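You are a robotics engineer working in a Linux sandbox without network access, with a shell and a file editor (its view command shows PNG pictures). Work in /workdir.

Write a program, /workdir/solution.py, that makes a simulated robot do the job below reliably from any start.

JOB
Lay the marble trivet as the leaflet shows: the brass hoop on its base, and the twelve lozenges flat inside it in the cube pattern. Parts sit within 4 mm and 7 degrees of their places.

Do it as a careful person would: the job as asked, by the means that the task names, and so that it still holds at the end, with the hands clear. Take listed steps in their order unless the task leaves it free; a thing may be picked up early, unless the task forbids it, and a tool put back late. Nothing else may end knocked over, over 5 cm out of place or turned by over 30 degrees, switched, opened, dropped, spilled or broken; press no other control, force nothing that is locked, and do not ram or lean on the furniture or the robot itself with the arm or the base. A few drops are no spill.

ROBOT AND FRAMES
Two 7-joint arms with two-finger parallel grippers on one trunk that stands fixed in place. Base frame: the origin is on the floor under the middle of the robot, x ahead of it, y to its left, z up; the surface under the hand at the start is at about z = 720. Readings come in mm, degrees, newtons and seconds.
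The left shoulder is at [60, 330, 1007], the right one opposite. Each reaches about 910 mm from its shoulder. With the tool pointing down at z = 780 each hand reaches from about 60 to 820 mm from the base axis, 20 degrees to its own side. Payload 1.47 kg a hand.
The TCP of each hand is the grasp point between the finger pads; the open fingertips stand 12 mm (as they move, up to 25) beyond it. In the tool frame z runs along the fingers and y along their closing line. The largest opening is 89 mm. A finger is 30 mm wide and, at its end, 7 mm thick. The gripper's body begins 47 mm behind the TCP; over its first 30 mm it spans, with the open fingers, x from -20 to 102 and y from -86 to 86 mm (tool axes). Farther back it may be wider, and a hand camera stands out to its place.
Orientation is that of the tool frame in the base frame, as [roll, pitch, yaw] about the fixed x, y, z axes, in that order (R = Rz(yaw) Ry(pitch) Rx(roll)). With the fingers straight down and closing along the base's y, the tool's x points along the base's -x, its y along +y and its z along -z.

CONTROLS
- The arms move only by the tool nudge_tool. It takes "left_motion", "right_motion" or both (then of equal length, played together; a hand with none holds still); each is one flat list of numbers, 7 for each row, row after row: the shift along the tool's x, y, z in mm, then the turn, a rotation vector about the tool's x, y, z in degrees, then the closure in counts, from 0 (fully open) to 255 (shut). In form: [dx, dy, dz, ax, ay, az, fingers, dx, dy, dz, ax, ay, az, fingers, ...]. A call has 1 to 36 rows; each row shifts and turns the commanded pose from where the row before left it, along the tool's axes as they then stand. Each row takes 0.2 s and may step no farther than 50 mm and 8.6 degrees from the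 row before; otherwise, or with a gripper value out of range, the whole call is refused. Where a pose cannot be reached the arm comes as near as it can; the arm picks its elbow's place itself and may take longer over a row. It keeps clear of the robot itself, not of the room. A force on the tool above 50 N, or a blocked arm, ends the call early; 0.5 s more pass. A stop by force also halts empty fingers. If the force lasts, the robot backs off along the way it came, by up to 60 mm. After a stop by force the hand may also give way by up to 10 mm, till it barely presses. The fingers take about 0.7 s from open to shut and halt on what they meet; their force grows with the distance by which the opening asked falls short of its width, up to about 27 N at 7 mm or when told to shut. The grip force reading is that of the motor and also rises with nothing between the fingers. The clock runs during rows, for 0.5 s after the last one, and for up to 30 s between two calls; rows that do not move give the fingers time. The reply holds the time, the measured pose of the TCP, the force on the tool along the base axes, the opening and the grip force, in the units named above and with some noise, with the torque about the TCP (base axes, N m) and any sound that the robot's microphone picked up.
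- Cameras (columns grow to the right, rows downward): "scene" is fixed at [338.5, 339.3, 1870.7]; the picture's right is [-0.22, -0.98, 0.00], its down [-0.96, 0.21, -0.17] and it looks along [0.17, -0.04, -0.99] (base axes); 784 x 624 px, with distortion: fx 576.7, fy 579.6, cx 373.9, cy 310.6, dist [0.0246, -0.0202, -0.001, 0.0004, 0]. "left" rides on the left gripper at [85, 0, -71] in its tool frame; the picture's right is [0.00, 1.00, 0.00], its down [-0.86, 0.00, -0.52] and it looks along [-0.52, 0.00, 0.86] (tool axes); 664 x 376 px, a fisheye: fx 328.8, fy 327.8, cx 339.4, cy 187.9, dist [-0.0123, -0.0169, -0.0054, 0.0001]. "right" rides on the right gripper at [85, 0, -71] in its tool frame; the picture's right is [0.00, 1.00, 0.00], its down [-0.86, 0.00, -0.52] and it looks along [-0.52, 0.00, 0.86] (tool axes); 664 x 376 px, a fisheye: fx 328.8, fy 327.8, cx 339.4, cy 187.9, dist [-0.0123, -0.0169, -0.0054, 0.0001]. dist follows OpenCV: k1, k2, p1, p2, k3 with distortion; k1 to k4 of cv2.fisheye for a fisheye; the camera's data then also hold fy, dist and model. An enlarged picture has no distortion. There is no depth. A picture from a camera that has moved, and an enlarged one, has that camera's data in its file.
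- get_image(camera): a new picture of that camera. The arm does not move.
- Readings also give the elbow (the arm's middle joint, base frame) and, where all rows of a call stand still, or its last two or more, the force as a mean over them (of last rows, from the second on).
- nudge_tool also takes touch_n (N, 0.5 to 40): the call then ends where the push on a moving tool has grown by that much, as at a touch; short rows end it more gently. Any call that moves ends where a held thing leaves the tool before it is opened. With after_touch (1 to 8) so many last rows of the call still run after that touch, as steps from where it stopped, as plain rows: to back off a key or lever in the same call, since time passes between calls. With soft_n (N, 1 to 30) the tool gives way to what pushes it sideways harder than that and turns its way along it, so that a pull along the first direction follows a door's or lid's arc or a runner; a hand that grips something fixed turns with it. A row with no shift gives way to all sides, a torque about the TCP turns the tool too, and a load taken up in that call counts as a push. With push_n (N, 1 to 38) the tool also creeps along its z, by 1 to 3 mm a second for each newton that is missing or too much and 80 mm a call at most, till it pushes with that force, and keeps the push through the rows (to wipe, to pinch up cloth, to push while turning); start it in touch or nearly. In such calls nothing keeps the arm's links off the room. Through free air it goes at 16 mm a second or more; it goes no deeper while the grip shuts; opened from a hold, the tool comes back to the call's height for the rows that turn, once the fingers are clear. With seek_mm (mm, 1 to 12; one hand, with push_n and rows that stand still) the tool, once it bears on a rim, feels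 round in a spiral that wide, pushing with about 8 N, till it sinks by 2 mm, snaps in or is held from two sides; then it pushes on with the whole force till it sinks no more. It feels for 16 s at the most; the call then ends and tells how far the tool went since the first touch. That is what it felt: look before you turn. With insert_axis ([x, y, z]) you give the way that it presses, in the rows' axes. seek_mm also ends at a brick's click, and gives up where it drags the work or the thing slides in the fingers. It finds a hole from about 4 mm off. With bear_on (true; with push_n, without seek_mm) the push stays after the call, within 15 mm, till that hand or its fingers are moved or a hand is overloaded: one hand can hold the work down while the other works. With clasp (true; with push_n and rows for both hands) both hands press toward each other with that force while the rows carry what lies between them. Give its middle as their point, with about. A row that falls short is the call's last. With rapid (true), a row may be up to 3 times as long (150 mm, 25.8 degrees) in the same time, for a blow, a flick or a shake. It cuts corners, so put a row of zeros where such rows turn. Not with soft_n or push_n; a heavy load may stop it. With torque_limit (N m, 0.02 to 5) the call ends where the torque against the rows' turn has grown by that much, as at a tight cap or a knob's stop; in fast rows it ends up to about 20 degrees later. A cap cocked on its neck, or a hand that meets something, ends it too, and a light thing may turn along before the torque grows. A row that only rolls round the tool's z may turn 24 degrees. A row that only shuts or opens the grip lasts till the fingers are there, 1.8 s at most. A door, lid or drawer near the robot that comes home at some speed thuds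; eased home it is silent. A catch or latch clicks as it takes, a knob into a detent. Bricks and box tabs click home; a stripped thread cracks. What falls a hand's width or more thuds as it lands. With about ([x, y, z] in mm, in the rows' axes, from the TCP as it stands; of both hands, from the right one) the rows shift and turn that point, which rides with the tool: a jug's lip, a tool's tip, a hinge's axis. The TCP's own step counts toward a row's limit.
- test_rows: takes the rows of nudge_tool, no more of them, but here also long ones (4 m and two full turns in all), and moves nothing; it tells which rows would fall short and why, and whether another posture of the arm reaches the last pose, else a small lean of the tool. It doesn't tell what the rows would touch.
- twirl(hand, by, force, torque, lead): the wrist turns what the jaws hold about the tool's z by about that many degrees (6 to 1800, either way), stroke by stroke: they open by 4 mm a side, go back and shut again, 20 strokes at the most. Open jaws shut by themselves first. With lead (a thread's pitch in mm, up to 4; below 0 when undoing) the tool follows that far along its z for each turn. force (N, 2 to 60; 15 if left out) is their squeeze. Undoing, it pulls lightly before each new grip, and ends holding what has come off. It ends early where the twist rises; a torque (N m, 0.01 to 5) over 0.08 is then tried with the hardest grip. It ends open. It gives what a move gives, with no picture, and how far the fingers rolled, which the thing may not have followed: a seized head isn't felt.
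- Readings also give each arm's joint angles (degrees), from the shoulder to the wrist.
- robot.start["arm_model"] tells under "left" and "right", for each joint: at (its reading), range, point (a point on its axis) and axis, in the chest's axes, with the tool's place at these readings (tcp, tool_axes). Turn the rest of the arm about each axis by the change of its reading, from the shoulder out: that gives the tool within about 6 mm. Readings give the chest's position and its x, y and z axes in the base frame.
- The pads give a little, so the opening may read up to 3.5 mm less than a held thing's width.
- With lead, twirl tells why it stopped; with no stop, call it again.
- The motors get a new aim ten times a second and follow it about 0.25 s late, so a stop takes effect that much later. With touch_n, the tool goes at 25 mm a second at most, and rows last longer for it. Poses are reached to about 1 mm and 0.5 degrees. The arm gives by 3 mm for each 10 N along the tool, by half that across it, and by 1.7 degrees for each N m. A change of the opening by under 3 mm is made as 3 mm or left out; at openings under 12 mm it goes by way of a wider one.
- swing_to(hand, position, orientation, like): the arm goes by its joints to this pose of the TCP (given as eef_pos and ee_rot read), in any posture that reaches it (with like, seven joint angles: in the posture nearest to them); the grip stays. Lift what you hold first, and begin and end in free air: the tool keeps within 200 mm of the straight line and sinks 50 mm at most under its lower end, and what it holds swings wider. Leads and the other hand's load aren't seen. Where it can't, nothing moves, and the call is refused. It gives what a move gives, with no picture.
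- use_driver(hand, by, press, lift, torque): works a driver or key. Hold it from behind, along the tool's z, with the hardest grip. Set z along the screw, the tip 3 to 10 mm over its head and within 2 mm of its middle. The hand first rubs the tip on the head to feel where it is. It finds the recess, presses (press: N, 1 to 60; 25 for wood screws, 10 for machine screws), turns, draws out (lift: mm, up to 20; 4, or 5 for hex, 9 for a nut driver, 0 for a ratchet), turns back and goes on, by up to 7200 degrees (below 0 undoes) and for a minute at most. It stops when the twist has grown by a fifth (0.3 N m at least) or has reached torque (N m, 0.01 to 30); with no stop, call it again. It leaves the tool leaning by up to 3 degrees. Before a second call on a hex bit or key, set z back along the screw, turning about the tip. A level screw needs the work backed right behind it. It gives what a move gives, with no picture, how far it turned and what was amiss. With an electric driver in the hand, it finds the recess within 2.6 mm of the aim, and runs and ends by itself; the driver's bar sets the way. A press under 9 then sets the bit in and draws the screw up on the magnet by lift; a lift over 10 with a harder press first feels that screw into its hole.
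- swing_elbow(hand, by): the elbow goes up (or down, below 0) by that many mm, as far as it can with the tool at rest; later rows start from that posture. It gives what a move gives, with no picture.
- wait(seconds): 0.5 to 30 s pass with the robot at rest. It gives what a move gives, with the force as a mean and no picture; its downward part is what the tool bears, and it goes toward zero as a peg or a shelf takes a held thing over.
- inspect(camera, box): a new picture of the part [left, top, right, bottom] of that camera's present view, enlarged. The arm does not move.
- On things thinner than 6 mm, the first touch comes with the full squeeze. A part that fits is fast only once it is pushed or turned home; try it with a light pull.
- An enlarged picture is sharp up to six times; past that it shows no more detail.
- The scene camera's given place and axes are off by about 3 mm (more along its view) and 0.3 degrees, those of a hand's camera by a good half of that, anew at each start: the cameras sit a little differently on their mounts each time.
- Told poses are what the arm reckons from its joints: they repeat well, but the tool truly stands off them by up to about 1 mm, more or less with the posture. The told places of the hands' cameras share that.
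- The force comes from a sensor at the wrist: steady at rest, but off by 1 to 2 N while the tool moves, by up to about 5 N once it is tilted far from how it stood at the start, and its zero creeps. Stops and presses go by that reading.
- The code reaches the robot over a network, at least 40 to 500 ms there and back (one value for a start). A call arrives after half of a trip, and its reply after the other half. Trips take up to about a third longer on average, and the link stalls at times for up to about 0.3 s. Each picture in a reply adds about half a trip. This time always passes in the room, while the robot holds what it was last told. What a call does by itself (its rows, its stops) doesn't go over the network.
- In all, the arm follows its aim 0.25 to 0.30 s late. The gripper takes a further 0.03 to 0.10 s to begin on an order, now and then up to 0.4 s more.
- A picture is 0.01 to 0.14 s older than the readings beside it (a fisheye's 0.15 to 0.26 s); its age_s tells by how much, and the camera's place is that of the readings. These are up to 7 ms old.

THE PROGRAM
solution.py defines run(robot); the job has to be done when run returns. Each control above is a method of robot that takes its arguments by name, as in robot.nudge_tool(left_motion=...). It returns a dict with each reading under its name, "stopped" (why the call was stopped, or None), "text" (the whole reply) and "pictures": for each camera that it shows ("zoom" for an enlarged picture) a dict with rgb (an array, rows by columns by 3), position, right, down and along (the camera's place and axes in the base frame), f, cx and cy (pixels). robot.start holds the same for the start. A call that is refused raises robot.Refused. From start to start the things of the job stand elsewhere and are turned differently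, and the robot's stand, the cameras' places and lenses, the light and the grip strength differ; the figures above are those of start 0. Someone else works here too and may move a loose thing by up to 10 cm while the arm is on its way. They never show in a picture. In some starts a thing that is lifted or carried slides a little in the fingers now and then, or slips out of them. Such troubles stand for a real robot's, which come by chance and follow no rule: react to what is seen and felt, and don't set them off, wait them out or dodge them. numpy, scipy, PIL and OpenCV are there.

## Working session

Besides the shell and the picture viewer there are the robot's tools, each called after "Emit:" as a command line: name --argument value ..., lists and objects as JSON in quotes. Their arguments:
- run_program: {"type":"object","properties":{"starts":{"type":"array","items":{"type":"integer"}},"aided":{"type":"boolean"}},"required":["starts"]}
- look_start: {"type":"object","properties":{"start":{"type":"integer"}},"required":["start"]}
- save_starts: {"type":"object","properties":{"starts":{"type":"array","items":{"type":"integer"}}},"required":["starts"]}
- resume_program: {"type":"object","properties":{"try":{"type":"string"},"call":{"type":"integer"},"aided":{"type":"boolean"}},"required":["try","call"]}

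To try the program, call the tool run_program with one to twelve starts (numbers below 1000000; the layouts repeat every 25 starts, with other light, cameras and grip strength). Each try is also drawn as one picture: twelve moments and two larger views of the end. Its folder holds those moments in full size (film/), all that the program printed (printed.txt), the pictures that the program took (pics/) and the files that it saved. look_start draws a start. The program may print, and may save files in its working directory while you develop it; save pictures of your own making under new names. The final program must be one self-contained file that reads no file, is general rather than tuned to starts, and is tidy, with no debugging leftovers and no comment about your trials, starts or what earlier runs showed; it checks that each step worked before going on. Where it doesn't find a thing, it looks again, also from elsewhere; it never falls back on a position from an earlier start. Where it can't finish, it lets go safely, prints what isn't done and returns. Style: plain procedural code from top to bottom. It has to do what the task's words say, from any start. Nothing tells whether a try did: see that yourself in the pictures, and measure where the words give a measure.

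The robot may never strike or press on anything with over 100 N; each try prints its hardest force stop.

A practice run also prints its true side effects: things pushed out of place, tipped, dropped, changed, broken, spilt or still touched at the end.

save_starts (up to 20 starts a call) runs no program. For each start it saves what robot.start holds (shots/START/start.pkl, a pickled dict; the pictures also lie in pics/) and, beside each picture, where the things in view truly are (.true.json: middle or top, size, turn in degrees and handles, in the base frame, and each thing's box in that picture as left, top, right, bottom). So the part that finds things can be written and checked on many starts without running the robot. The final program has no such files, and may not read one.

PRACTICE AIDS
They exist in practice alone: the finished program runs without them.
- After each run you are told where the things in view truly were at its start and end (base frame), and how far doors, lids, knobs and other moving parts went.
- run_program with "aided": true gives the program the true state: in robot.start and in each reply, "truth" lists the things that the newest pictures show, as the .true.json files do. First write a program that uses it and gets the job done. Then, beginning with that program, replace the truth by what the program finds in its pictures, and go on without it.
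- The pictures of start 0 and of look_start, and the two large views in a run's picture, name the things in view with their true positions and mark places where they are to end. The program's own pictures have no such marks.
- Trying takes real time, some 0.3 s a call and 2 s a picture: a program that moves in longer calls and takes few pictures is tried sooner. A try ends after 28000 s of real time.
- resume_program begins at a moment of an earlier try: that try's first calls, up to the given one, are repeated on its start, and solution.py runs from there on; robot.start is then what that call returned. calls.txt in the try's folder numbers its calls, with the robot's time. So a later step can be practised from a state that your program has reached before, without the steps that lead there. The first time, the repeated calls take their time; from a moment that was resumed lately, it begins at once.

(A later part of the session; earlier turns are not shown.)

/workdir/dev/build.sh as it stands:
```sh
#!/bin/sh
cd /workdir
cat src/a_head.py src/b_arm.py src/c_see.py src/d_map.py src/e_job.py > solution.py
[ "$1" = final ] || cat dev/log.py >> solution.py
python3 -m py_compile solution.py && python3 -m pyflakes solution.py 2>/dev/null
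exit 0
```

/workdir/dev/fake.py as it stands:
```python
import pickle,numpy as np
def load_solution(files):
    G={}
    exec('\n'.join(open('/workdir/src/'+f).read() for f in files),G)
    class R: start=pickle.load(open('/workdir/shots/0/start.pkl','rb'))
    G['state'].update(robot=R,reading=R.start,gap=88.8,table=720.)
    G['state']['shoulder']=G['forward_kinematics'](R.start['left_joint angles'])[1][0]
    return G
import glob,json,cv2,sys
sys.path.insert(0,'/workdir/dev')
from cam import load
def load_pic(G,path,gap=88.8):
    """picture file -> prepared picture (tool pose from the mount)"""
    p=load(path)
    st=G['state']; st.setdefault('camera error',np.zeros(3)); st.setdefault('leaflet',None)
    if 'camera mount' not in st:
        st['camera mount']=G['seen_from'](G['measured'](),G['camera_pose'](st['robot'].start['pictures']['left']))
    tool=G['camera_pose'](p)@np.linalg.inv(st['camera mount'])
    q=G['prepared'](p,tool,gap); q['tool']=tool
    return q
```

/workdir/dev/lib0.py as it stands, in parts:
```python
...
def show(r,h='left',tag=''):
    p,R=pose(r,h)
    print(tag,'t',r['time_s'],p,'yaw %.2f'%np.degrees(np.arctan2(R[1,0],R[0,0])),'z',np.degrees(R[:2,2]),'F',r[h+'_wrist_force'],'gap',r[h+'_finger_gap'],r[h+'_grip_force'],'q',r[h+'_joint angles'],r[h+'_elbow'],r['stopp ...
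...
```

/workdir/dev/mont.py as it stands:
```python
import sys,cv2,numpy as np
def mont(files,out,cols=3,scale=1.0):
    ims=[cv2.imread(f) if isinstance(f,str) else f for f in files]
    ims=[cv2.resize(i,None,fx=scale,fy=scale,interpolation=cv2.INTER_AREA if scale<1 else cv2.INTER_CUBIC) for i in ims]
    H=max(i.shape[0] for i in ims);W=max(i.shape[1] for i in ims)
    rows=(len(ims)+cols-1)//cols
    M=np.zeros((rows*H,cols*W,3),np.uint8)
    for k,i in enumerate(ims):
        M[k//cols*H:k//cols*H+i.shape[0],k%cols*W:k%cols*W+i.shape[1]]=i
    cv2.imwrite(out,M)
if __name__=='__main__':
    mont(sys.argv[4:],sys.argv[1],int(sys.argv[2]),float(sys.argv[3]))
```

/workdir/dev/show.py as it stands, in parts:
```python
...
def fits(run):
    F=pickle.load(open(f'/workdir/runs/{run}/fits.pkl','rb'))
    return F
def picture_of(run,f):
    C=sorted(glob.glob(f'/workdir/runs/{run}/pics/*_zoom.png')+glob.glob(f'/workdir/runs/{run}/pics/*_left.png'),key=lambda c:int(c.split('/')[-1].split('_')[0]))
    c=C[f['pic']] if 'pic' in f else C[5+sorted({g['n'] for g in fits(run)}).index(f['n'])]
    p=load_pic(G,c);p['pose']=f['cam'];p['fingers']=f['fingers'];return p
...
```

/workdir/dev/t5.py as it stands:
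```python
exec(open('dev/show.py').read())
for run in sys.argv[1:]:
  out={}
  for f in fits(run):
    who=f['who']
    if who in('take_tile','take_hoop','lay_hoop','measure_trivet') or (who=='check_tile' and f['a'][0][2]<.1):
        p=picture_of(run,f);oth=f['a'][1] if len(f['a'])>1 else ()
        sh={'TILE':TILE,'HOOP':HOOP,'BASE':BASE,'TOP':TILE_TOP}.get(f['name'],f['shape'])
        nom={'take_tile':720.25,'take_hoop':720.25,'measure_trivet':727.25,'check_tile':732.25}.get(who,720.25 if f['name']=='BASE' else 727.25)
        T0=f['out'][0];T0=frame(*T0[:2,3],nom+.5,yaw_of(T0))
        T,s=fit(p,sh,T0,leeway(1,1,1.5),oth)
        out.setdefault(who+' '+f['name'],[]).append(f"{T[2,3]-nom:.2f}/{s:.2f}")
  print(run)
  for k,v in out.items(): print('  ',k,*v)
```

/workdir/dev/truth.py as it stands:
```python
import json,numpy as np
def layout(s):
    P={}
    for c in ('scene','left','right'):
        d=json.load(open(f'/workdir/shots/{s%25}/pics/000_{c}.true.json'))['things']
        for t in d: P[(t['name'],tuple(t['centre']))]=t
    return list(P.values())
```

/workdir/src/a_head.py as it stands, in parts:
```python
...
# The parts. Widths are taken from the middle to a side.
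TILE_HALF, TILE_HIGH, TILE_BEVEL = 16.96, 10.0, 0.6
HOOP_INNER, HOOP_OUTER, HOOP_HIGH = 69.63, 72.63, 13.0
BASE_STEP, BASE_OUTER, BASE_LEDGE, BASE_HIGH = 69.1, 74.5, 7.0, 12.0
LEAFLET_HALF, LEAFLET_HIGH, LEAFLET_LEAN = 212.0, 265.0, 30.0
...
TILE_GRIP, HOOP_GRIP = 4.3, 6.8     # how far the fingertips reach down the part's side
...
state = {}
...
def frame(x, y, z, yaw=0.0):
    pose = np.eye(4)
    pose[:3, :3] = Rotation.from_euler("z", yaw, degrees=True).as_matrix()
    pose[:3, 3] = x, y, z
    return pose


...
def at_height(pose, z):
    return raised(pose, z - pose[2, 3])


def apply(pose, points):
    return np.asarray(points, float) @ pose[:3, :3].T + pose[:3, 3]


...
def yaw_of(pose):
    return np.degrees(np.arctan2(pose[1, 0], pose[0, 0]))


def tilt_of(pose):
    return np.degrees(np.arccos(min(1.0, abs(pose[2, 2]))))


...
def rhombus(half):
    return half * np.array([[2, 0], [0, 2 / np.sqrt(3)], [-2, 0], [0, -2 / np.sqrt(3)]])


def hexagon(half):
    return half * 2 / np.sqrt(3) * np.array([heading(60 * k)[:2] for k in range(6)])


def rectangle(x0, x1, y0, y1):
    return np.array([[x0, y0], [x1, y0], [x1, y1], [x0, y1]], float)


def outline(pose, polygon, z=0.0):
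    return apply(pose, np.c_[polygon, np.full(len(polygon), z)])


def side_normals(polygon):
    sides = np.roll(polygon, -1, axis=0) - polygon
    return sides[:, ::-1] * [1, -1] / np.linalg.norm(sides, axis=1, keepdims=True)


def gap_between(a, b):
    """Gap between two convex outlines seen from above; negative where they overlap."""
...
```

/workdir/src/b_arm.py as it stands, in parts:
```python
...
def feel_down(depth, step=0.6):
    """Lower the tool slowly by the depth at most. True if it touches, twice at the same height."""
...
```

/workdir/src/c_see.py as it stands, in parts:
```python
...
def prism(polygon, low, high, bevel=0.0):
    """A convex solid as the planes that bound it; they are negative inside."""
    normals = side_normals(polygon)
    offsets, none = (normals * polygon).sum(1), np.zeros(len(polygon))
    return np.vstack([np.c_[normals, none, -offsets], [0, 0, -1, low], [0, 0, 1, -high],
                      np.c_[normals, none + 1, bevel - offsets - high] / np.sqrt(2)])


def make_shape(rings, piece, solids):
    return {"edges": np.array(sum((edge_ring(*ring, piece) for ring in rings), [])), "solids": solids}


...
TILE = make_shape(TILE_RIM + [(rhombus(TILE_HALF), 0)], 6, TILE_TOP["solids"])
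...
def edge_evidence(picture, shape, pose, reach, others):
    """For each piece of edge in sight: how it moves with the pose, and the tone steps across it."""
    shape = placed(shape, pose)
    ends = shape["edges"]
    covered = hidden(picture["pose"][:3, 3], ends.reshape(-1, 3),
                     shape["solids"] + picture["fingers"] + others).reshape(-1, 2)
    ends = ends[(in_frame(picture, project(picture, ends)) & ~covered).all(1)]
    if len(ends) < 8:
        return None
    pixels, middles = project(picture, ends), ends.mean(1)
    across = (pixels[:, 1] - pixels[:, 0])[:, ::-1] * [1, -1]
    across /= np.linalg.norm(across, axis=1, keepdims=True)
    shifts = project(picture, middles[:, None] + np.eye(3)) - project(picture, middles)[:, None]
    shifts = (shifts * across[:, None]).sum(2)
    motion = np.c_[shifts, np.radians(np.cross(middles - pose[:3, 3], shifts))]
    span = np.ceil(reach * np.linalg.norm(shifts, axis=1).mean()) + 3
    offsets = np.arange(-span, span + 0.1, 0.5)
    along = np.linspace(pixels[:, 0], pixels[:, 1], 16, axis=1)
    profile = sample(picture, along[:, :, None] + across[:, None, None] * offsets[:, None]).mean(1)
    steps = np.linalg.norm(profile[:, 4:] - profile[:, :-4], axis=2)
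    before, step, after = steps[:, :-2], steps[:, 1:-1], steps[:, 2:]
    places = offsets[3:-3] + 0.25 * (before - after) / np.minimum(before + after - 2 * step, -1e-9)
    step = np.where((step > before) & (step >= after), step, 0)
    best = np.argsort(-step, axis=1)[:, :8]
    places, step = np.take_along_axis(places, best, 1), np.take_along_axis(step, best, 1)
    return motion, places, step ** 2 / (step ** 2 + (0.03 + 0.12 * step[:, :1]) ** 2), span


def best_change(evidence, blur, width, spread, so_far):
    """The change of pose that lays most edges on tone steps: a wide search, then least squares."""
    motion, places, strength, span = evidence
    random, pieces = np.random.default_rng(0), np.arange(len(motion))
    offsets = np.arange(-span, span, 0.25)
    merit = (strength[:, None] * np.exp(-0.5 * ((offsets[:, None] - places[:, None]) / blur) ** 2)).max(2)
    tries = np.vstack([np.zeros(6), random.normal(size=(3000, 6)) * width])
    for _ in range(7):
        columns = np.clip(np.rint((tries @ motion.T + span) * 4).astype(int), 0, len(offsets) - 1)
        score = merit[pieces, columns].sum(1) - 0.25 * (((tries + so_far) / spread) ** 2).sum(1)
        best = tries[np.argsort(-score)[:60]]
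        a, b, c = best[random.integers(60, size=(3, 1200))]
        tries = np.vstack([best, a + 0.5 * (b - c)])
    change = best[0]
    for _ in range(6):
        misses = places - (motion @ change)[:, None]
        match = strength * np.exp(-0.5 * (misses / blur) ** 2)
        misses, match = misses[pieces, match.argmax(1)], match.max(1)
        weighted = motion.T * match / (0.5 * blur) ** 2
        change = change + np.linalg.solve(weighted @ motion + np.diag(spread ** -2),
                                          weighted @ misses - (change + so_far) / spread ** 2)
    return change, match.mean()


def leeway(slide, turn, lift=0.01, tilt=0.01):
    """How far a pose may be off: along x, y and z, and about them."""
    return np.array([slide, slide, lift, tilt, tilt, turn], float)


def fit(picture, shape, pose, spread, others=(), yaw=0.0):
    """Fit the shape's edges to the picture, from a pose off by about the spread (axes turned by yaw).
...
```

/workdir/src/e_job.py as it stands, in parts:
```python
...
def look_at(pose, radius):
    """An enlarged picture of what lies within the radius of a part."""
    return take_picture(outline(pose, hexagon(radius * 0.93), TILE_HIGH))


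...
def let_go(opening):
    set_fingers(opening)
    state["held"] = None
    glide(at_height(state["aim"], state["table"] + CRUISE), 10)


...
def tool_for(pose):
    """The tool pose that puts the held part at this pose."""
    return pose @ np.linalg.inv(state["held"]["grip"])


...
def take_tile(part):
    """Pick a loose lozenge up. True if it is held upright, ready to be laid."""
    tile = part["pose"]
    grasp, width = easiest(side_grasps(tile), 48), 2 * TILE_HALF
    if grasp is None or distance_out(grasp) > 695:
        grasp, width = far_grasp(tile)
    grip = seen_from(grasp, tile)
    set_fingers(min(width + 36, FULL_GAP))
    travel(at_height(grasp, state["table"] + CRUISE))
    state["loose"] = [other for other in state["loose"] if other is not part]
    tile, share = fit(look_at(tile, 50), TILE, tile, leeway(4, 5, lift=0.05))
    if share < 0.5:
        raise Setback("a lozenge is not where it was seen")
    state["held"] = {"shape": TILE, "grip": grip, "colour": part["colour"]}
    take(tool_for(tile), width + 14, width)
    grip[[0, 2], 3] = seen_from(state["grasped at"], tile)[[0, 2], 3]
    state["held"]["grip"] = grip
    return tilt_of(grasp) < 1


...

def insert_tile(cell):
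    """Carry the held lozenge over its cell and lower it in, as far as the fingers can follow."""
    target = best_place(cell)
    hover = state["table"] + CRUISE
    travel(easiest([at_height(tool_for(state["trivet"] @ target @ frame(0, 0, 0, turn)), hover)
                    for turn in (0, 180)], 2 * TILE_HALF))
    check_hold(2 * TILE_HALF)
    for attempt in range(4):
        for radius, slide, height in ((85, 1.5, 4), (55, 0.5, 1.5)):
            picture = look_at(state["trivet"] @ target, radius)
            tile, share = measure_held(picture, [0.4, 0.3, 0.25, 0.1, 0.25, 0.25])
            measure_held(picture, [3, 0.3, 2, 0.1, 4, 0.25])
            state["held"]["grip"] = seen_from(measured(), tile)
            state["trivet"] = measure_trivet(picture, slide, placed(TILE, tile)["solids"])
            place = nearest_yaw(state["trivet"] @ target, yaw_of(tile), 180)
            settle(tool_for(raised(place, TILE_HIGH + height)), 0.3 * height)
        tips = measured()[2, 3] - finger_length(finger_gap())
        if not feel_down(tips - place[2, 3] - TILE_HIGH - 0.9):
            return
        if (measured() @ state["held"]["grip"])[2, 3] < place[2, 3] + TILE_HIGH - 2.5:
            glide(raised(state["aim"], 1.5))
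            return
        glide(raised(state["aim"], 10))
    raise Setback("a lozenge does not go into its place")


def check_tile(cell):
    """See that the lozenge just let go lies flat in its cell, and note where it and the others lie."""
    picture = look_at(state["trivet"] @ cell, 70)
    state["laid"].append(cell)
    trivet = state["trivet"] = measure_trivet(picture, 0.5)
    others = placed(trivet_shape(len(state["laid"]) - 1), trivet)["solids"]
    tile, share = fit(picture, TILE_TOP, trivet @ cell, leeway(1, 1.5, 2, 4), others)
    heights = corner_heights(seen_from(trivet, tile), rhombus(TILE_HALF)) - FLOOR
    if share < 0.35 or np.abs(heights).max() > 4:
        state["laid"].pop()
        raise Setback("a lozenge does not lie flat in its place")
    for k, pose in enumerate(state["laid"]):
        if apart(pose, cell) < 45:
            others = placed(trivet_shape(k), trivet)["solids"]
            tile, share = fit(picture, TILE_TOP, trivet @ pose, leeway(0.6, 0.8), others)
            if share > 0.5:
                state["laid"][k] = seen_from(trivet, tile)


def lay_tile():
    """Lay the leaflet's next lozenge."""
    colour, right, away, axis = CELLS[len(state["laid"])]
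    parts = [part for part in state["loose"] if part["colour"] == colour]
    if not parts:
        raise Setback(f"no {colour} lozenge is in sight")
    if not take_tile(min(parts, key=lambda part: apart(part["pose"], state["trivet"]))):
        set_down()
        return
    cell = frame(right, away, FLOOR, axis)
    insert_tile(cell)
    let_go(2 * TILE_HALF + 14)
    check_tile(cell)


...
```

```bash
cd /workdir; cat > dev/t6.py <<'EOF'
exec(open('dev/show.py').read())
# how the tile edge model affects the fitted height
def model(half,bev,top=TILE_HIGH,foot=True):
    rim=[(rhombus(half-bev),top),(rhombus(half),top-bev)]
    return make_shape(rim+([(rhombus(half),0)] if foot else []),6,[prism(rhombus(half),0,top,bev)])
M={'16.96/.6':model(16.96,.6),'17.03/.6':model(17.03,.6),'16.96/.45':model(16.96,.45),'17.0/.45':model(17.0,.45),'17.1/.6':model(17.1,.6)}
for run in sys.argv[1:]:
  F=[f for f in fits(run) if f['who'] in('take_tile','see')][:6]
  P=[picture_of(run,f) for f in F]
  print(run)
  for k,sh in M.items():
    o=[]
    for f,p in zip(F,P):
        T0=f['out'][0];T0=frame(*T0[:2,3],720.5,yaw_of(T0))
        T,s=fit(p,sh,T0,leeway(1,1,1.5))
        o.append(f"{T[2,3]-720.27:.2f}/{s:.2f}")
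    print('  ',k,*o)
EOF
python3 dev/t6.py 015_start3 015_start17 016_start4; python3 dev/t5.py 015_start3 015_start17; python3 -c "
import sys;sys.path.insert(0,'dev')
from truth import *
for t in layout(0)[:20]:
    if 'loz' not in t['name'] or t is layout(0)[0]: print(t)
print([t for t in layout(0) if 'loz' in t['name']][0])"
```

```text
015_start3
   16.96/.6 1.24/0.60 0.99/0.59 1.12/0.59 1.19/0.60 1.33/0.59
   17.03/.6 0.71/0.60 0.46/0.60 0.59/0.60 0.67/0.60 0.81/0.59
   16.96/.45 0.93/0.60 0.71/0.60 0.77/0.61 0.88/0.62 1.04/0.62
   17.0/.45 0.62/0.61 0.41/0.60 0.47/0.62 0.59/0.63 0.74/0.62
   17.1/.6 0.18/0.60 -0.06/0.60 0.07/0.61 0.15/0.61 0.29/0.60
015_start17
   16.96/.6 1.03/0.74 0.80/0.77 0.97/0.66 0.95/0.74 0.84/0.68
   17.03/.6 0.47/0.75 0.30/0.78 0.48/0.67 0.45/0.74 0.35/0.69
   16.96/.45 0.52/0.79 0.31/0.82 0.61/0.71 0.52/0.76 0.49/0.69
   17.0/.45 0.20/0.79 0.03/0.82 0.33/0.69 0.23/0.76 0.21/0.69
   17.1/.6 -0.08/0.75 -0.22/0.77 -0.01/0.68 -0.05/0.75 -0.14/0.70
016_start4
   16.96/.6 -0.50/0.71 -0.58/0.71 -0.53/0.71 -0.53/0.72 -0.68/0.71 -0.39/0.70
   17.03/.6 -1.01/0.72 -1.07/0.72 -1.03/0.71 -1.04/0.73 -1.18/0.72 -0.90/0.71
   16.96/.45 -0.94/0.74 -0.96/0.72 -0.92/0.72 -0.96/0.74 -1.08/0.72 -0.80/0.72
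   17.0/.45 -1.23/0.74 -1.24/0.72 -1.21/0.72 -1.24/0.74 -1.37/0.72 -1.08/0.73
   17.1/.6 -1.51/0.73 -1.57/0.72 -1.53/0.72 -1.54/0.73 -1.67/0.72 -1.40/0.72
015_start3
   take_hoop HOOP 0.46/0.83
   lay_hoop BASE -0.01/0.64 0.16/0.69
   lay_hoop HOOP 0.39/0.77
   take_tile TILE 1.24/0.59 1.01/0.59 1.14/0.59 1.21/0.60 1.35/0.59
   measure_trivet TRIV 0.21/0.84 0.34/0.81 0.62/0.62
   check_tile TOP 2.49/0.62
015_start17
   take_hoop HOOP 0.95/0.88
   lay_hoop BASE 0.45/0.78 0.32/0.75
   lay_hoop HOOP 0.84/0.90
   take_tile TILE 1.05/0.74 0.80/0.76 0.99/0.66 0.97/0.74 0.86/0.68
   measure_trivet TRIV 0.92/0.89 0.49/0.89 0.21/0.48 0.30/0.79 -0.04/0.93 0.19/0.64 0.45/0.71 0.30/0.75 0.25/0.61
   check_tile TOP 1.05/0.66 3.37/0.67 0.88/0.63
{'name': 'brass hoop', 'centre': [416.0, 569.0, 726.0], 'size': [168.0, 145.0, 13.0], 'yaw': 109.0, 'tilt': 0, 'foot_top_z': [720.0, 733.0], 'box': [652, 60, 691, 161]}
{'name': 'trivet base', 'centre': [605.0, 330.0, 726.0], 'size': [172.0, 149.0, 12.0], 'yaw': -90.0, 'tilt': 0, 'foot_top_z': [720.0, 732.0], 'box': [538, 164, 618, 255]}
{'name': 'marble lozenge', 'centre': [654.0, -98.0, 725.0], 'size': [68.0, 39.0, 10.0], 'yaw': -159.0, 'tilt': 0, 'foot_top_z': [720.0, 730.0], 'box': [268, 229, 297, 270]}
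```

```bash
cd /workdir; python3 - <<'EOF'
import re
p='src/a_head.py';s=open(p).read()
s=s.replace("16.96, 10.0, 0.6","16.98, 10.0, 0.5").replace("69.1, 74.5, 7.0, 12.0","69.0, 74.4, 7.0, 12.0")
open(p,'w').write(s)
p='src/c_see.py';s=open(p).read()
s=s.replace("""    span = np.ceil(reach * np.linalg.norm(shifts, axis=1).mean()) + 3
""","""    scale = np.linalg.norm(shifts, axis=1).mean()
    span = np.ceil(reach * scale) + 3
""")
s=s.replace("0.12 * step[:, :1]) ** 2), span","0.12 * step[:, :1]) ** 2), span, scale")
s=s.replace("""        motion, places, strength, span = evidence
        blur = max(0.8, span / 9) if stage < 2 else 0.8
""","""        motion, places, strength, span, scale = evidence
        blur = max(0.8, 0.12 * scale, span / 9 * (stage < 2))
""")
open(p,'w').write(s)
p='src/e_job.py';s=open(p).read()
s=s.replace("""    tile, share = fit(look_at(tile, 50), TILE, tile, leeway(4, 5, lift=0.05))
    if share < 0.5:""","""    tile, share = fit(look_at(tile, 50), TILE, at_height(tile, state["table"]), leeway(4, 5, lift=0.05))
    if share < 0.42:""")
s=s.replace("""        if not feel_down(tips - place[2, 3] - TILE_HIGH - 0.9):
            return
""","""        if not feel_down(tips - lowest_tips(place)):
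            return
""")
s=s.replace('''def insert_tile(cell):''','''def finger_prints(tool, gap, opening):
    """The ground that the two fingertips cover as they open from the gap to the opening."""
    return [outline(tool, rectangle(-16, 16, *sorted([side * gap / 2, side * (opening / 2 + 10)])))
            for side in (1, -1)]


def lowest_tips(place):
    """How low the fingertips may go where they hold a lozenge at this place in the trivet."""
    trivet, prints = state["trivet"], finger_prints(tool_for(place), 2 * TILE_HALF, 2 * TILE_HALF + 10)
    tiles = [outline(trivet @ pose, rhombus(TILE_HALF)) for pose in state["laid"]]
    if any(gap_between(a, b) < 0.5 for a in prints for b in tiles):
        return place[2, 3] + TILE_HIGH + 0.8
    corners = apply(np.linalg.inv(trivet), np.vstack(prints))[:, :2]
    if (corners @ side_normals(hexagon(HOOP_INNER)).T).max() > HOOP_INNER - 0.5:
        return trivet[2, 3] + HOOP_HIGH + 0.8
    return place[2, 3] + TILE_HIGH - TILE_GRIP


def insert_tile(cell):''')
s=s.replace("    let_go(2 * TILE_HALF + 14)\n    check_tile","    let_go(2 * TILE_HALF + 10)\n    check_tile")
s=s.replace("if share < 0.35 or np.abs(heights).max() > 4:","if share < 0.25 or np.abs(heights).max() > 7:")
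s=s.replace("            if share > 0.5:\n","            if share > 0.4:\n")
open(p,'w').write(s)
EOF
python3 dev/t5.py 015_start3 015_start17; dev/build.sh; python3 dev/mock.py "(3,)"
```

```text
015_start3
   take_hoop HOOP 0.46/0.83
   lay_hoop BASE 0.17/0.64 0.32/0.69
   lay_hoop HOOP 0.39/0.77
   take_tile TILE 0.91/0.61 0.67/0.60 0.77/0.62 0.88/0.63 1.03/0.62
   measure_trivet TRIV 0.21/0.84 0.34/0.81 0.62/0.62
   check_tile TOP 1.54/0.64
015_start17
   take_hoop HOOP 0.95/0.88
   lay_hoop BASE 0.63/0.78 0.47/0.74
   lay_hoop HOOP 0.84/0.90
   take_tile TILE 0.56/0.79 0.36/0.81 0.63/0.72 0.55/0.77 0.49/0.70
   measure_trivet TRIV 0.92/0.89 0.49/0.89 0.21/0.48 0.30/0.79 -0.04/0.93 0.19/0.64 0.45/0.71 0.30/0.75 0.25/0.61
   check_tile TOP 0.89/0.69 2.90/0.67 0.73/0.66
3 laid 12 calls 345 pics 62 time 488 leafclear 8 elbow 379 [(40, 34), (20, 34), (10, 34)]
```

Emit:
run_program --starts '[3,4]'

```text
start 3: the program ran to its end; ended at 772 s after 582 calls; force stops 0; side effects: none; picture: runs/017_start3/film.png
truly, at the start (base frame, mm): brass hoop middle [454.0, 556.0, 726.0], turned 141.0 degrees; marble lozenge middle [654.0, -105.0, 725.0], turned 178.0 degrees; marble lozenge middle [469.0, 279.0, 725.0], turned 152.0 degrees; marble lozenge middle [780.0, 30.0, 725.0], turned 97.0 degrees; marble lozenge middle [580.0, 136.0, 725.0], turned -121.0 degrees; marble lozenge middle [349.0, 265.0, 725.0], turned 3.0 degrees; marble lozenge middle [849.0, 656.0, 725.0], turned -110.0 degrees; marble lozenge middle [516.0, -32.0, 725.0], turned -76.0 degrees; marble lozenge middle [621.0, 505.0, 725.0], turned 168.0 degrees; marble lozenge middle [656.0, 145.0, 725.0], turned -83.0 degrees; marble lozenge middle [690.0, 618.0,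 725.0], turned 56.0 degrees; marble lozenge middle [751.0, 337.0, 725.0], turned 80.0 degrees; marble lozenge middle [306.0, 86.0, 725.0], turned 130.0 degrees; trivet base middle [605.0, 330.0, 726.0], turned -90.0 degrees
truly, at the end (base frame, mm): brass hoop middle [605.0, 330.0, 733.0], turned 90.0 degrees; marble lozenge middle [588.0, 360.0, 737.0], turned 120.0 degrees; marble lozenge middle [605.0, 391.0, 737.0], turned -180.0 degrees; marble lozenge middle [657.0, 301.0, 737.0], turned -119.0 degrees; marble lozenge middle [553.0, 301.0, 737.0], turned -60.0 degrees; marble lozenge middle [605.0, 271.0, 737.0], turned 0.0 degrees; marble lozenge middle [554.0, 360.0, 737.0], turned -120.0 degrees; marble lozenge middle [571.0, 330.0, 737.0], turned 0.0 degrees; marble lozenge middle [588.0, 301.0, 737.0], turned -120.0 degrees; marble lozenge middle [657.0, 360.0, 737.0], turned -59.0 degrees; marble lozenge middle [639.0, 331.0, 737.0], turned 1.0 degrees; marble lozenge middle [623.0, 361.0, 737.0], turned 62.0 degrees; marble lozenge middle [622.0, 300.0, 737.0], turned 121.0 degrees; trivet base middle [605.0, 330.0, 726.0], turned -90.0 degrees; leaflet middle [889.0, 310.0, 853.0], turned -90.0 degrees
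a lozenge does not lie flat in its place
no black lozenge is in sight
no black lozenge is in sight
no black lozenge is in sight

start 4: the program ran to its end; ended at 1092 s after 783 calls; force stops 0; side effects: none; picture: runs/017_start4/film.png
truly, at the start (base frame, mm): brass hoop middle [548.0, 639.0, 726.0], turned 161.0 degrees; marble lozenge middle [640.0, -106.0, 725.0], turned -169.0 degrees; marble lozenge middle [340.0, 317.0, 725.0], turned 111.0 degrees; marble lozenge middle [787.0, -25.0, 725.0], turned 167.0 degrees; marble lozenge middle [387.0, 85.0, 725.0], turned -52.0 degrees; marble lozenge middle [445.0, 335.0, 725.0], turned 99.0 degrees; marble lozenge middle [608.0, 490.0, 725.0], turned 80.0 degrees; marble lozenge middle [509.0, -38.0, 725.0], turned -77.0 degrees; marble lozenge middle [733.0, 330.0, 725.0], turned -21.0 degrees; marble lozenge middle [715.0, 56.0, 725.0], turned -105.0 degrees; marble lozenge middle [819.0, 670.0, 725.0], turned -170.0 degrees; marble lozenge middle [586.0, 184.0, 725.0], turned -34.0 degrees; marble lozenge middle [692.0, 163.0, 725.0], turned -63.0 degrees; trivet base middle [605.0, 330.0, 726.0], turned -90.0 degrees
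truly, at the end (base frame, mm): brass hoop middle [606.0, 330.0, 733.0], turned 150.0 degrees; marble lozenge middle [589.0, 359.0, 737.0], turned 121.0 degrees; marble lozenge middle [606.0, 270.0, 737.0], turned 0.0 degrees; marble lozenge middle [787.0, -25.0, 725.0], turned 167.0 degrees; marble lozenge middle [623.0, 299.0, 737.0], turned -60.0 degrees; marble lozenge middle [605.0, 389.0, 737.0], turned 0.0 degrees; marble lozenge middle [547.0, 195.0, 725.0], turned 27.0 degrees; marble lozenge middle [641.0, 330.0, 737.0], turned 0.0 degrees; marble lozenge middle [624.0, 360.0, 737.0], turned -119.0 degrees; marble lozenge middle [554.0, 300.0, 737.0], turned 120.0 degrees; marble lozenge middle [571.0, 330.0, 737.0], turned -179.0 degrees; marble lozenge middle [588.0, 299.0, 737.0], turned 59.0 degrees; marble lozenge middle [658.0, 360.0, 737.0], turned -60.0 degrees; trivet base middle [605.0, 330.0, 726.0], turned -90.0 degrees; leaflet middle [891.0, 298.0, 853.0], turned -92.0 degrees
stopped in row 2 (left hand): the held thing left the tool; the commanded pose is now the measured one
a lozenge does not go into its place
a lozenge does not go into its place
a lozenge does not go into its place
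```

```bash
cd /workdir; cat > dev/brief.sh <<'EOF'
#!/bin/sh
grep -v "   settle\|   feel\|settled\|>> take\|>> let_go\|>> lay_tile\|>> check_tile\|<< take" runs/$1/log.txt | sed 's/stopped in row \([0-9]*\) (left hand): the force on the tool changed by as much as was asked; the commanded pose now l*i*/touch row \1/' | cut -c1-190
EOF
chmod +x dev/brief.sh; dev/brief.sh 017_start3 | grep "check_tile \[\|SETB\|STOP\|laid\|take_tile"; dev/brief.sh 017_start3 | grep -B14 "SETBACK in check_tile"
```

```text
[32 p6 49s] STOP nudge_tool touch row 9 [-0.2, 0.1, 0.5]
[33 p6 50s] STOP nudge_tool touch row 3 [-0.1, 0.2, 0.3]
[59 p9 84s] STOP nudge_tool touch row 14 [-0.1, 0.2, 0.4]
[60 p9 85s] STOP nudge_tool touch row 2 [-0.3, 0.1, 0.0]
[71 p11 100s] fit take_tile TILE (467.53 278.94 720.52 yaw 152.09 tilt 0.00) d [ 1.53 -3.06  0.07] [-0.    0.    2.09] share 0.53
[88 p14 121s] << check_tile [array([-0.28,  0.04,  0.6 ])]
[94 p15 129s] fit take_tile TILE (347.65 264.95 720.54 yaw 2.89 tilt 0.00) d [-0.35 -3.05  0.1 ] [-0.    0.    2.89] share 0.52
[111 p18 151s] << check_tile [array([-0.72, -1.22, -0.28])]
[118 p19 159s] fit take_tile TILE (689.13 617.86 720.54 yaw 55.78 tilt 0.00) d [ 3.13 -4.14  0.09] [-0.    0.    5.78] share 0.66
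[141 p22 187s] << check_tile [array([0.69, 0.52, 0.56])]
[147 p23 195s] fit take_tile TILE (515.32 -31.11 720.51 yaw 103.68 tilt 0.00) d [ 1.32 -3.11  0.07] [0.   0.   3.68] share 0.58
[169 p25 223s] STOP nudge_tool touch row 20 [-0.3, 0.1, 0.3]
[170 p25 224s] STOP nudge_tool touch row 2 [-0.1, 0.1, 0.5]
[175 p26 229s] << check_tile [array([ 0.03, -0.1 ,  0.7 ])]
[180 p27 236s] fit take_tile TILE (655.07 144.83 720.48 yaw 97.53 tilt 0.00) d [ 3.07 -5.17  0.04] [-0.    0.   -2.47] share 0.74
[198 p30 259s] << check_tile [array([0.15, 0.28, 0.55])]
[203 p31 266s] fit take_tile TILE (578.99 135.57 720.47 yaw 58.75 tilt 0.00) d [ 2.99 -6.43  0.03] [-0.    0.   -1.25] share 0.66
[228 p34 296s] << check_tile [array([-1.26,  0.  ,  0.17])]
[234 p35 304s] fit take_tile TILE (304.98 86.51 720.46 yaw 129.89 tilt 0.00) d [-3.02 -1.49  0.01] [-0.    0.   -0.11] share 0.59
[258 p38 332s] << check_tile [array([0.89, 0.5 , 0.19])]
[266 p39 344s] fit take_tile TILE (653.45 -104.15 720.43 yaw -1.58 tilt 0.00) d [ 3.45 -6.15 -0.02] [ 0.    0.   -1.58] share 0.55
[277 p39 360s] STOP nudge_tool touch row 9 [0.2, 0.1, 0.6]
[278 p39 362s] STOP nudge_tool touch row 3 [-0.4, 0.1, 1.3]
[286 p40 372s] fit take_tile TILE (619.83 -1.22 720.47 yaw -6.22 tilt 0.00) d [-0.17 -1.22  0.02] [-0.   0.  -0.1] share 0.64
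[315 p43 405s] << check_tile [array([-0.57,  0.09,  0.71])]
[321 p44 414s] fit take_tile TILE (750.97 336.36 720.47 yaw 79.44 tilt 0.00) d [ 4.97 -3.64  0.02] [-0.   -0.   -0.56] share 0.84
[352 p47 449s] << check_tile [array([-0.6 ,  0.62,  1.63])]
[357 p48 456s] fit take_tile TILE (620.24 505.22 720.45 yaw 167.78 tilt 0.00) d [ 2.24 -2.78  0.  ] [-0.    0.   -2.22] share 0.76
[374 p51 478s] << check_tile [array([-1.27,  0.06, -0.06])]
[382 p52 491s] fit take_tile TILE (779.44 30.88 720.38 yaw 96.66 tilt 0.00) d [ 5.44 -3.12 -0.07] [-0.    0.   -3.34] share 0.72
[391 p52 506s] STOP nudge_tool touch row 8 [0.2, 0.7, 0.9]
[392 p52 508s] STOP nudge_tool touch row 3 [0.3, 0.6, 1.3]
[400 p53 517s] fit take_tile TILE (665.62 90.34 720.43 yaw 127.38 tilt 0.00) d [ 0.62  0.34 -0.02] [-0.    0.   -0.09] share 0.60
[430 p55 552s] STOP nudge_tool touch row 10 [0.3, -0.1, -0.4]
[435 p56 558s] << check_tile [array([-0.58, -0.02,  1.03])]
[443 p57 572s] fit take_tile TILE (848.53 654.82 720.40 yaw 70.43 tilt 0.00) d [ 6.53 -3.18 -0.05] [ 0.   -0.    0.43] share 0.83
[452 p57 588s] STOP nudge_tool touch row 9 [-0.6, 1.2, 1.0]
[453 p57 589s] STOP nudge_tool touch row 3 [-0.4, 1.2, 1.3]
[462 p58 600s] fit take_tile TILE (665.03 570.14 720.48 yaw 52.63 tilt 0.00) d [0.03 0.14 0.03] [-0.    0.    0.49] share 0.74
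[490 p61 633s] SETBACK in check_tile a lozenge does not lie flat in its place
[490 p61 633s] SETBACK in lay_tile a lozenge does not lie flat in its place
[510 p65 658s] SETBACK in lay_tile no black lozenge is in sight
[533 p69 694s] SETBACK in lay_tile no black lozenge is in sight
[555 p73 728s] SETBACK in lay_tile no black lozenge is in sight
[582 p78 772s] laid [array([-1.1 , -0.46,  0.36]), array([-1.37, -1.03, -0.06]), array([-0.75,  0.02,  0.8 ]), array([-0.68,  0.32,  0.12]), array([-0.31, -0.31,  1.  ]), array([-1.49, -0.06
[443 p57 572s] fit take_tile TILE (848.53 654.82 720.40 yaw 70.43 tilt 0.00) d [ 6.53 -3.18 -0.05] [ 0.   -0.    0.43] share 0.83
[447 p57 579s] >> set_down
[452 p57 588s] STOP nudge_tool touch row 9 [-0.6, 1.2, 1.0]
[453 p57 589s] STOP nudge_tool touch row 3 [-0.4, 1.2, 1.3]
[462 p58 600s] fit take_tile TILE (665.03 570.14 720.48 yaw 52.63 tilt 0.00) d [0.03 0.14 0.03] [-0.    0.    0.49] share 0.74
[468 p58 608s] >> insert_tile (-30.00 -51.96 5.00 yaw 150.00 tilt 0.00)
[473 p59 614s] fit measure_held TILE (551.94 360.39 753.90 yaw 59.55 tilt 0.17) d [-0.38  0.01 -0.17] [ 0.    0.23 -0.05] share 0.70
[473 p59 614s] fit measure_held TILE (551.37 360.19 753.22 yaw 59.69 tilt 0.77) d [-0.97  0.11 -0.86] [0.   0.86 0.09] share 0.70
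[473 p59 614s] fit measure_trivet TRIV (604.33 330.06 727.76 yaw -89.91 tilt 0.09) d [0.17 0.42 0.01] [ 0. -0.  0.] share 0.61
[476 p60 617s] fit measure_held TILE (552.16 359.68 746.47 yaw 60.14 tilt 0.53) d [-0.23  0.27 -0.23] [-0.04  0.29  0.09] share 0.67
[476 p60 617s] fit measure_held TILE (551.68 359.36 745.88 yaw 60.38 tilt 1.10) d [-0.81  0.23 -0.82] [-0.05  0.86  0.32] share 0.69
[476 p60 617s] fit measure_trivet TRIV (604.08 330.05 727.76 yaw -89.69 tilt 0.09) d [-0.25 -0.01  0.  ] [ 0.   -0.    0.22] share 0.65
[490 p61 633s] fit measure_trivet TRIV (604.34 329.71 727.77 yaw -90.02 tilt 0.10) d [ 0.25 -0.35  0.  ] [ 0.    0.   -0.33] share 0.52
[490 p61 633s] fit check_tile TOP (554.75 361.56 738.69 yaw 60.89 tilt 5.33) d [2.36 1.84 5.83] [-0.92  5.15  0.79] share 0.73
[490 p61 633s] SETBACK in check_tile a lozenge does not lie flat in its place
```

```bash
cd /workdir; dev/brief.sh 017_start4 | grep "check_tile \[\|SETB\|STOP\|laid\|insert_tile (" | cut -c1-260; tail -1 runs/017_start4/log.txt
```

```text
[32 p6 57s] STOP nudge_tool touch row 13 [0.2, 0.0, 0.4]
[33 p6 58s] STOP nudge_tool touch row 3 [0.1, 0.0, 0.4]
[73 p11 119s] >> insert_tile (-60.00 0.00 5.00 yaw 90.00 tilt 0.00)
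[91 p14 143s] << check_tile [array([ 0.41, -0.53, -0.24])]
[105 p15 164s] >> insert_tile (60.00 0.00 5.00 yaw 90.00 tilt 0.00)
[119 p17 184s] STOP nudge_tool touch row 18 [0.2, -0.4, 0.3]
[124 p18 189s] << check_tile [array([ 0.03, -0.06,  0.12])]
[134 p19 206s] >> insert_tile (0.00 34.64 5.00 yaw 90.00 tilt 0.00)
[160 p21 241s] STOP nudge_tool touch row 20 [0.0, -0.2, 0.0]
[161 p21 242s] STOP nudge_tool touch row 2 [0.1, -0.2, 0.1]
[166 p22 248s] << check_tile [array([0.21, 1.02, 0.23])]
[183 p23 276s] STOP nudge_tool touch row 6 [0.5, 0.3, -0.1]
[184 p23 278s] STOP nudge_tool touch row 3 [0.2, 0.2, 0.3]
[196 p24 296s] >> insert_tile (0.00 -34.64 5.00 yaw 90.00 tilt 0.00)
[213 p26 319s] STOP nudge_tool touch row 20 [0.1, 0.0, 0.0]
[218 p27 325s] << check_tile [array([-0.37,  0.75,  0.45])]
[228 p28 340s] >> insert_tile (-30.00 51.96 5.00 yaw 30.00 tilt 0.00)
[251 p31 370s] << check_tile [array([-0.2 ,  0.33, -0.12])]
[267 p32 398s] STOP nudge_tool touch row 9 [0.3, -0.1, -0.1]
[268 p32 399s] STOP nudge_tool touch row 3 [0.3, 0.0, 0.0]
[280 p33 418s] >> insert_tile (30.00 -51.96 5.00 yaw 30.00 tilt 0.00)
[296 p36 439s] << check_tile [array([-0.49,  0.02, -0.43])]
[306 p37 455s] >> insert_tile (30.00 17.32 5.00 yaw 30.00 tilt 0.00)
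[322 p40 476s] << check_tile [array([ 0.32,  0.17, -0.07])]
[343 p41 508s] STOP nudge_tool touch row 9 [0.1, 0.2, -0.1]
[344 p41 509s] STOP nudge_tool touch row 3 [0.3, 0.0, 0.3]
[355 p42 526s] >> insert_tile (-30.00 -17.32 5.00 yaw 30.00 tilt 0.00)
[383 p45 561s] << check_tile [array([-0.07,  0.55,  0.85])]
[393 p46 578s] >> insert_tile (-30.00 17.32 5.00 yaw 150.00 tilt 0.00)
[409 p48 600s] STOP nudge_tool touch row 10 [0.1, 0.1, -0.6]
[410 p48 602s] STOP nudge_tool touch row 6 [-0.1, -0.4, -0.5]
[415 p49 607s] << check_tile [array([-0.72,  1.19,  0.65])]
[424 p50 621s] >> insert_tile (30.00 -17.32 5.00 yaw 150.00 tilt 0.00)
[428 p51 627s] STOP nudge_tool stopped in row 2 (left hand): the held thing left the tool; the commanded pose is now the measured one [0.1, -0.2, -0.4]
[428 p51 627s] SETBACK in insert_tile stopped in row 2 (left hand): the held thing left the tool; the commanded pose is now the measured one
[428 p51 627s] SETBACK in lay_tile stopped in row 2 (left hand): the held thing left the tool; the commanded pose is now the measured one
[458 p56 671s] >> insert_tile (30.00 -17.32 5.00 yaw 150.00 tilt 0.00)
[482 p58 699s] STOP nudge_tool touch row 7 [0.1, 0.0, 0.1]
[483 p58 700s] STOP nudge_tool touch row 3 [0.4, -0.1, 0.1]
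[505 p60 724s] STOP nudge_tool touch row 5 [0.4, -0.1, -0.2]
[506 p60 726s] STOP nudge_tool touch row 3 [0.5, -0.2, 0.0]
[522 p62 744s] STOP nudge_tool touch row 7 [0.3, -0.1, 0.0]
[523 p62 746s] STOP nudge_tool touch row 3 [0.4, -0.3, 0.1]
[535 p64 760s] STOP nudge_tool touch row 8 [0.2, -0.1, -0.1]
[536 p64 762s] STOP nudge_tool touch row 4 [0.3, -0.1, 0.2]
[537 p64 762s] SETBACK in insert_tile a lozenge does not go into its place
[537 p64 762s] SETBACK in lay_tile a lozenge does not go into its place
[541 p64 769s] STOP nudge_tool touch row 10 [0.1, -0.2, -0.2]
[542 p64 771s] STOP nudge_tool touch row 3 [0.2, -0.3, 0.0]
[574 p69 822s] >> insert_tile (30.00 -17.32 5.00 yaw 150.00 tilt 0.00)
[589 p71 839s] STOP nudge_tool touch row 7 [0.4, -0.1, -0.3]
[590 p71 841s] STOP nudge_tool touch row 3 [0.4, -0.1, -0.1]
[612 p73 865s] STOP nudge_tool touch row 7 [0.3, -0.1, -0.1]
[613 p73 867s] STOP nudge_tool touch row 4 [0.5, 0.0, 0.0]
[631 p75 887s] STOP nudge_tool touch row 5 [0.5, 0.1, 0.0]
[632 p75 888s] STOP nudge_tool touch row 3 [0.5, 0.1, 0.2]
[644 p77 902s] STOP nudge_tool touch row 7 [0.1, -0.2, 0.0]
[645 p77 903s] STOP nudge_tool touch row 3 [0.3, 0.0, 0.2]
[646 p77 904s] SETBACK in insert_tile a lozenge does not go into its place
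[646 p77 904s] SETBACK in lay_tile a lozenge does not go into its place
[650 p77 911s] STOP nudge_tool touch row 10 [0.2, 0.0, -0.1]
[651 p77 913s] STOP nudge_tool touch row 3 [0.1, -0.1, -0.1]
[683 p82 964s] >> insert_tile (30.00 -17.32 5.00 yaw 150.00 tilt 0.00)
[691 p84 974s] STOP nudge_tool touch row 7 [0.0, 0.0, 0.1]
[692 p84 975s] STOP nudge_tool touch row 3 [0.1, 0.0, 0.2]
[712 p86 997s] STOP nudge_tool touch row 6 [0.1, 0.2, 0.0]
[713 p86 999s] STOP nudge_tool touch row 3 [0.2, 0.2, 0.2]
[735 p88 1023s] STOP nudge_tool touch row 6 [0.0, 0.0, 0.2]
[736 p88 1024s] STOP nudge_tool touch row 3 [0.3, 0.0, 0.3]
[750 p90 1040s] STOP nudge_tool touch row 6 [0.1, -0.1, 0.0]
[751 p90 1042s] STOP nudge_tool touch row 4 [0.2, 0.0, 0.3]
[752 p90 1043s] SETBACK in insert_tile a lozenge does not go into its place
[752 p90 1043s] SETBACK in lay_tile a lozenge does not go into its place
[756 p90 1049s] STOP nudge_tool touch row 10 [0.1, 0.0, 0.1]
[757 p90 1051s] STOP nudge_tool touch row 3 [0.4, 0.0, 0.2]
[783 p95 1091s] laid [array([ 0.69,  0.31, -0.  ]), array([ 0.03, -0.14,  0.07]), array([0.14, 0.97, 0.11]), array([-0.18,  0.57,  0.72]), array([ 0.02,  0.84, -0.11]), array([-0.49,  0.02, 
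[783 p95 1091s] laid [array([ 0.69,  0.31, -0.  ]), array([ 0.03, -0.14,  0.07]), array([0.14, 0.97, 0.11]), array([-0.18,  0.57,  0.72]), array([ 0.02,  0.84, -0.11]), array([-0.49,  0.02, -0.43]), array([ 0.32,  0.17, -0.07]), array([-0.06,  0.56,  0.9 ]), array([-0.72,  1.19,  0.65])]
```

View /workdir/runs/017_start3/film.png

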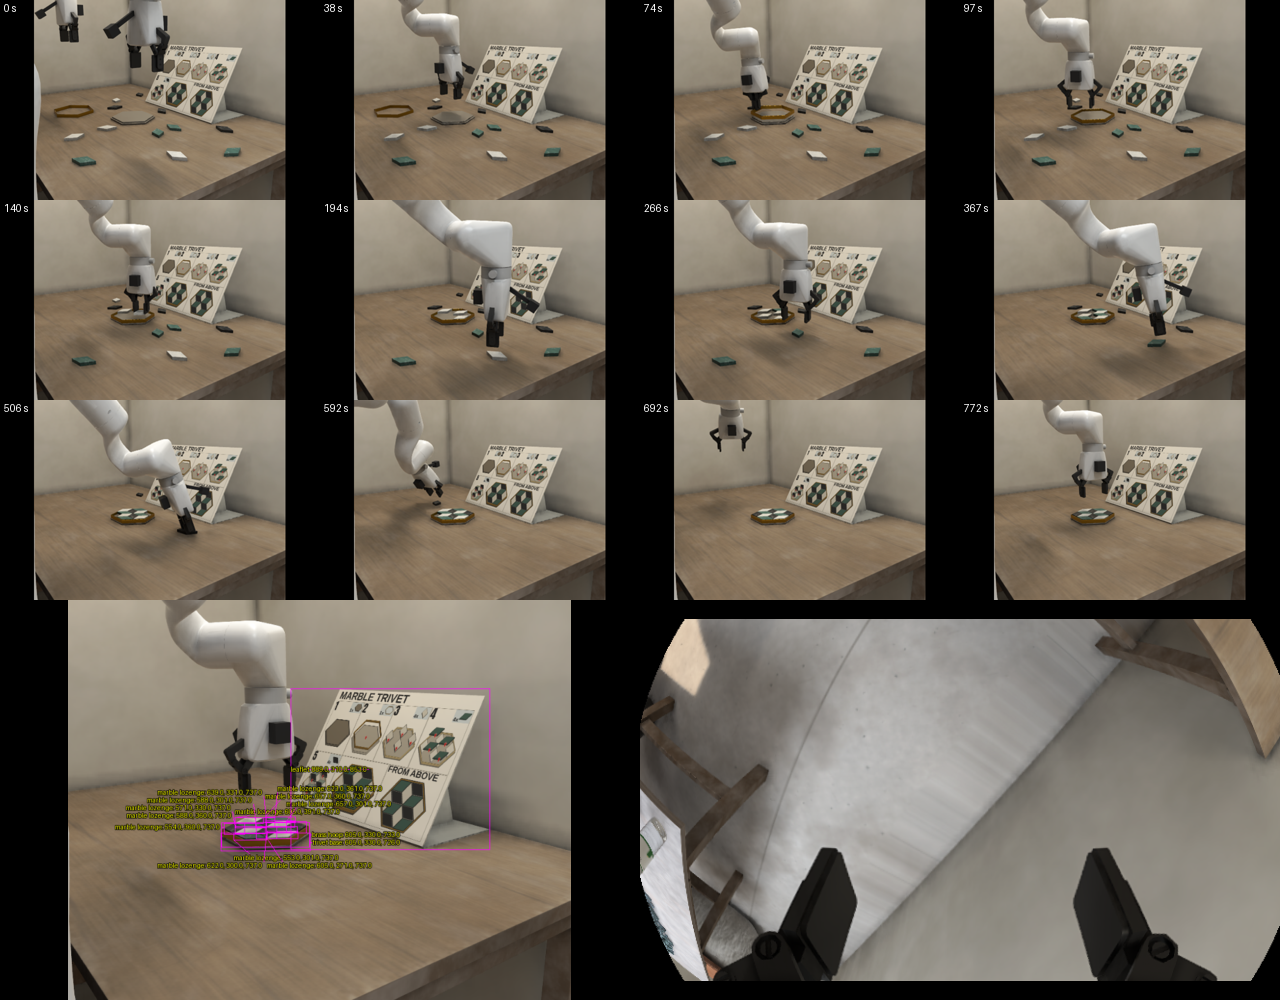

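```bash
cd /workdir; cat > dev/t7.py <<'EOF'
exec(open('dev/show.py').read())
run='017_start3'
F=[f for f in fits(run) if f['who']=='check_tile' and f['a'][0][2]>1]
ims=[]
for f in (F[5],F[9],F[11]):
    p=picture_of(run,f); ims.append(cv2.convertScaleAbs(p['rgb'][:,:,::-1],alpha=1.5))
f=[f for f in fits(run) if f['who']=='measure_held'][-1]
ims.append(cv2.convertScaleAbs(picture_of(run,f)['rgb'][:,:,::-1],alpha=1.5))
print([i.shape for i in ims])
mont(ims,'dev/a.png',2,.9)
for r in ('017_start3','017_start4'):
  print([ (round(f['out'][0][2,3]-f['pose'][2,3],1),round(tilt_of(f['out'][0])),round(f['out'][1],2)) for f in fits(r) if f['who']=='check_tile' and f['a'][0][2]>1])
  print([ round(f['out'][1],2) for f in fits(r) if f['who']=='check_tile' and f['a'][0][2]<1])
  print([ round(f['out'][1],2) for f in fits(r) if f['who']=='measure_held'][::2])
  print([ round(f['out'][1],2) for f in fits(r) if f['who']=='measure_trivet'])
EOF
python3 dev/t7.py | sed 's/np.float64//g'
```

```text
[(664, 664, 3), (664, 664, 3), (664, 664, 3), (664, 664, 3)]
[((1.6), 2, (0.67)), ((1.4), 0, (0.66)), ((1.2), 0, (0.64)), ((1.2), 1, (0.64)), ((1.1), 1, (0.76)), ((1.4), 2, (0.83)), ((1.7), 2, (0.64)), ((2.0), 1, (0.65)), ((0.8), 0, (0.69)), ((-0.4), 3, (0.76)), ((2.2), 2, (0.64)), ((5.8), 5, (0.73))]
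[(0.54), (0.48), (0.56), (0.51), (0.74), (0.69), (0.67), (0.7), (0.6), (0.55), (0.53), (0.48), (0.54), (0.57), (0.55), (0.75), (0.55), (0.66), (0.68), (0.74), (0.65), (0.67), (0.6), (0.76), (0.57), (0.68), (0.55)]
[(0.74), (0.69), (0.67), (0.68), (0.67), (0.71), (0.67), (0.68), (0.64), (0.62), (0.7), (0.68), (0.68), (0.74), (0.7), (0.7), (0.63), (0.65), (0.65), (0.7), (0.68), (0.68), (0.67), (0.7), (0.67)]
[(0.82), (0.82), (0.65), (0.82), (0.75), (0.45), (0.6), (0.73), (0.49), (0.46), (0.56), (0.47), (0.6), (0.67), (0.64), (0.5), (0.57), (0.52), (0.59), (0.55), (0.48), (0.54), (0.5), (0.49), (0.61), (0.63), (0.58), (0.48), (0.52), (0.52), (0.53), (0.49), (0.47), (0.61), (0.65), (0.52)]
[((0.9), 0, (0.69)), ((1.9), 2, (0.75)), ((0.5), 0, (0.73)), ((0.3), 0, (0.74)), ((2.9), 0, (0.71)), ((1.8), 1, (0.74)), ((1.6), 2, (0.66)), ((1.6), 2, (0.74)), ((1.7), 4, (0.77))]
[(0.63), (0.66), (0.71), (0.73), (0.74), (0.57), (0.62), (0.69), (0.63), (0.61), (0.59), (0.58), (0.7), (0.64), (0.7), (0.78), (0.83), (0.86), (0.67)]
[(0.78), (0.71), (0.77), (0.72), (0.8), (0.7), (0.71), (0.73), (0.71), (0.76), (0.71), (0.75), (0.71), (0.75), (0.7), (0.73), (0.68), (0.7), (0.73), (0.69), (0.72), (0.73), (0.73), (0.76), (0.72), (0.78), (0.74), (0.75), (0.7), (0.75), (0.74), (0.77), (0.74), (0.78), (0.75), (0.77), (0.72), (0.74), (0.75), (0.78), (0.72), (0.77), (0.73), (0.75)]
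[(0.75), (0.77), (0.57), (0.76), (0.84), (0.74), (0.74), (0.75), (0.63), (0.69), (0.72), (0.67), (0.78), (0.7), (0.64), (0.68), (0.68), (0.63), (0.73), (0.69), (0.65), (0.67), (0.6), (0.61), (0.71), (0.73), (0.68), (0.65), (0.65), (0.67), (0.64), (0.67), (0.64), (0.67), (0.64), (0.67), (0.64), (0.66), (0.65), (0.67), (0.64), (0.66), (0.64), (0.67), (0.63), (0.66), (0.64), (0.66), (0.64), (0.66), (0.64), (0.67)]
```

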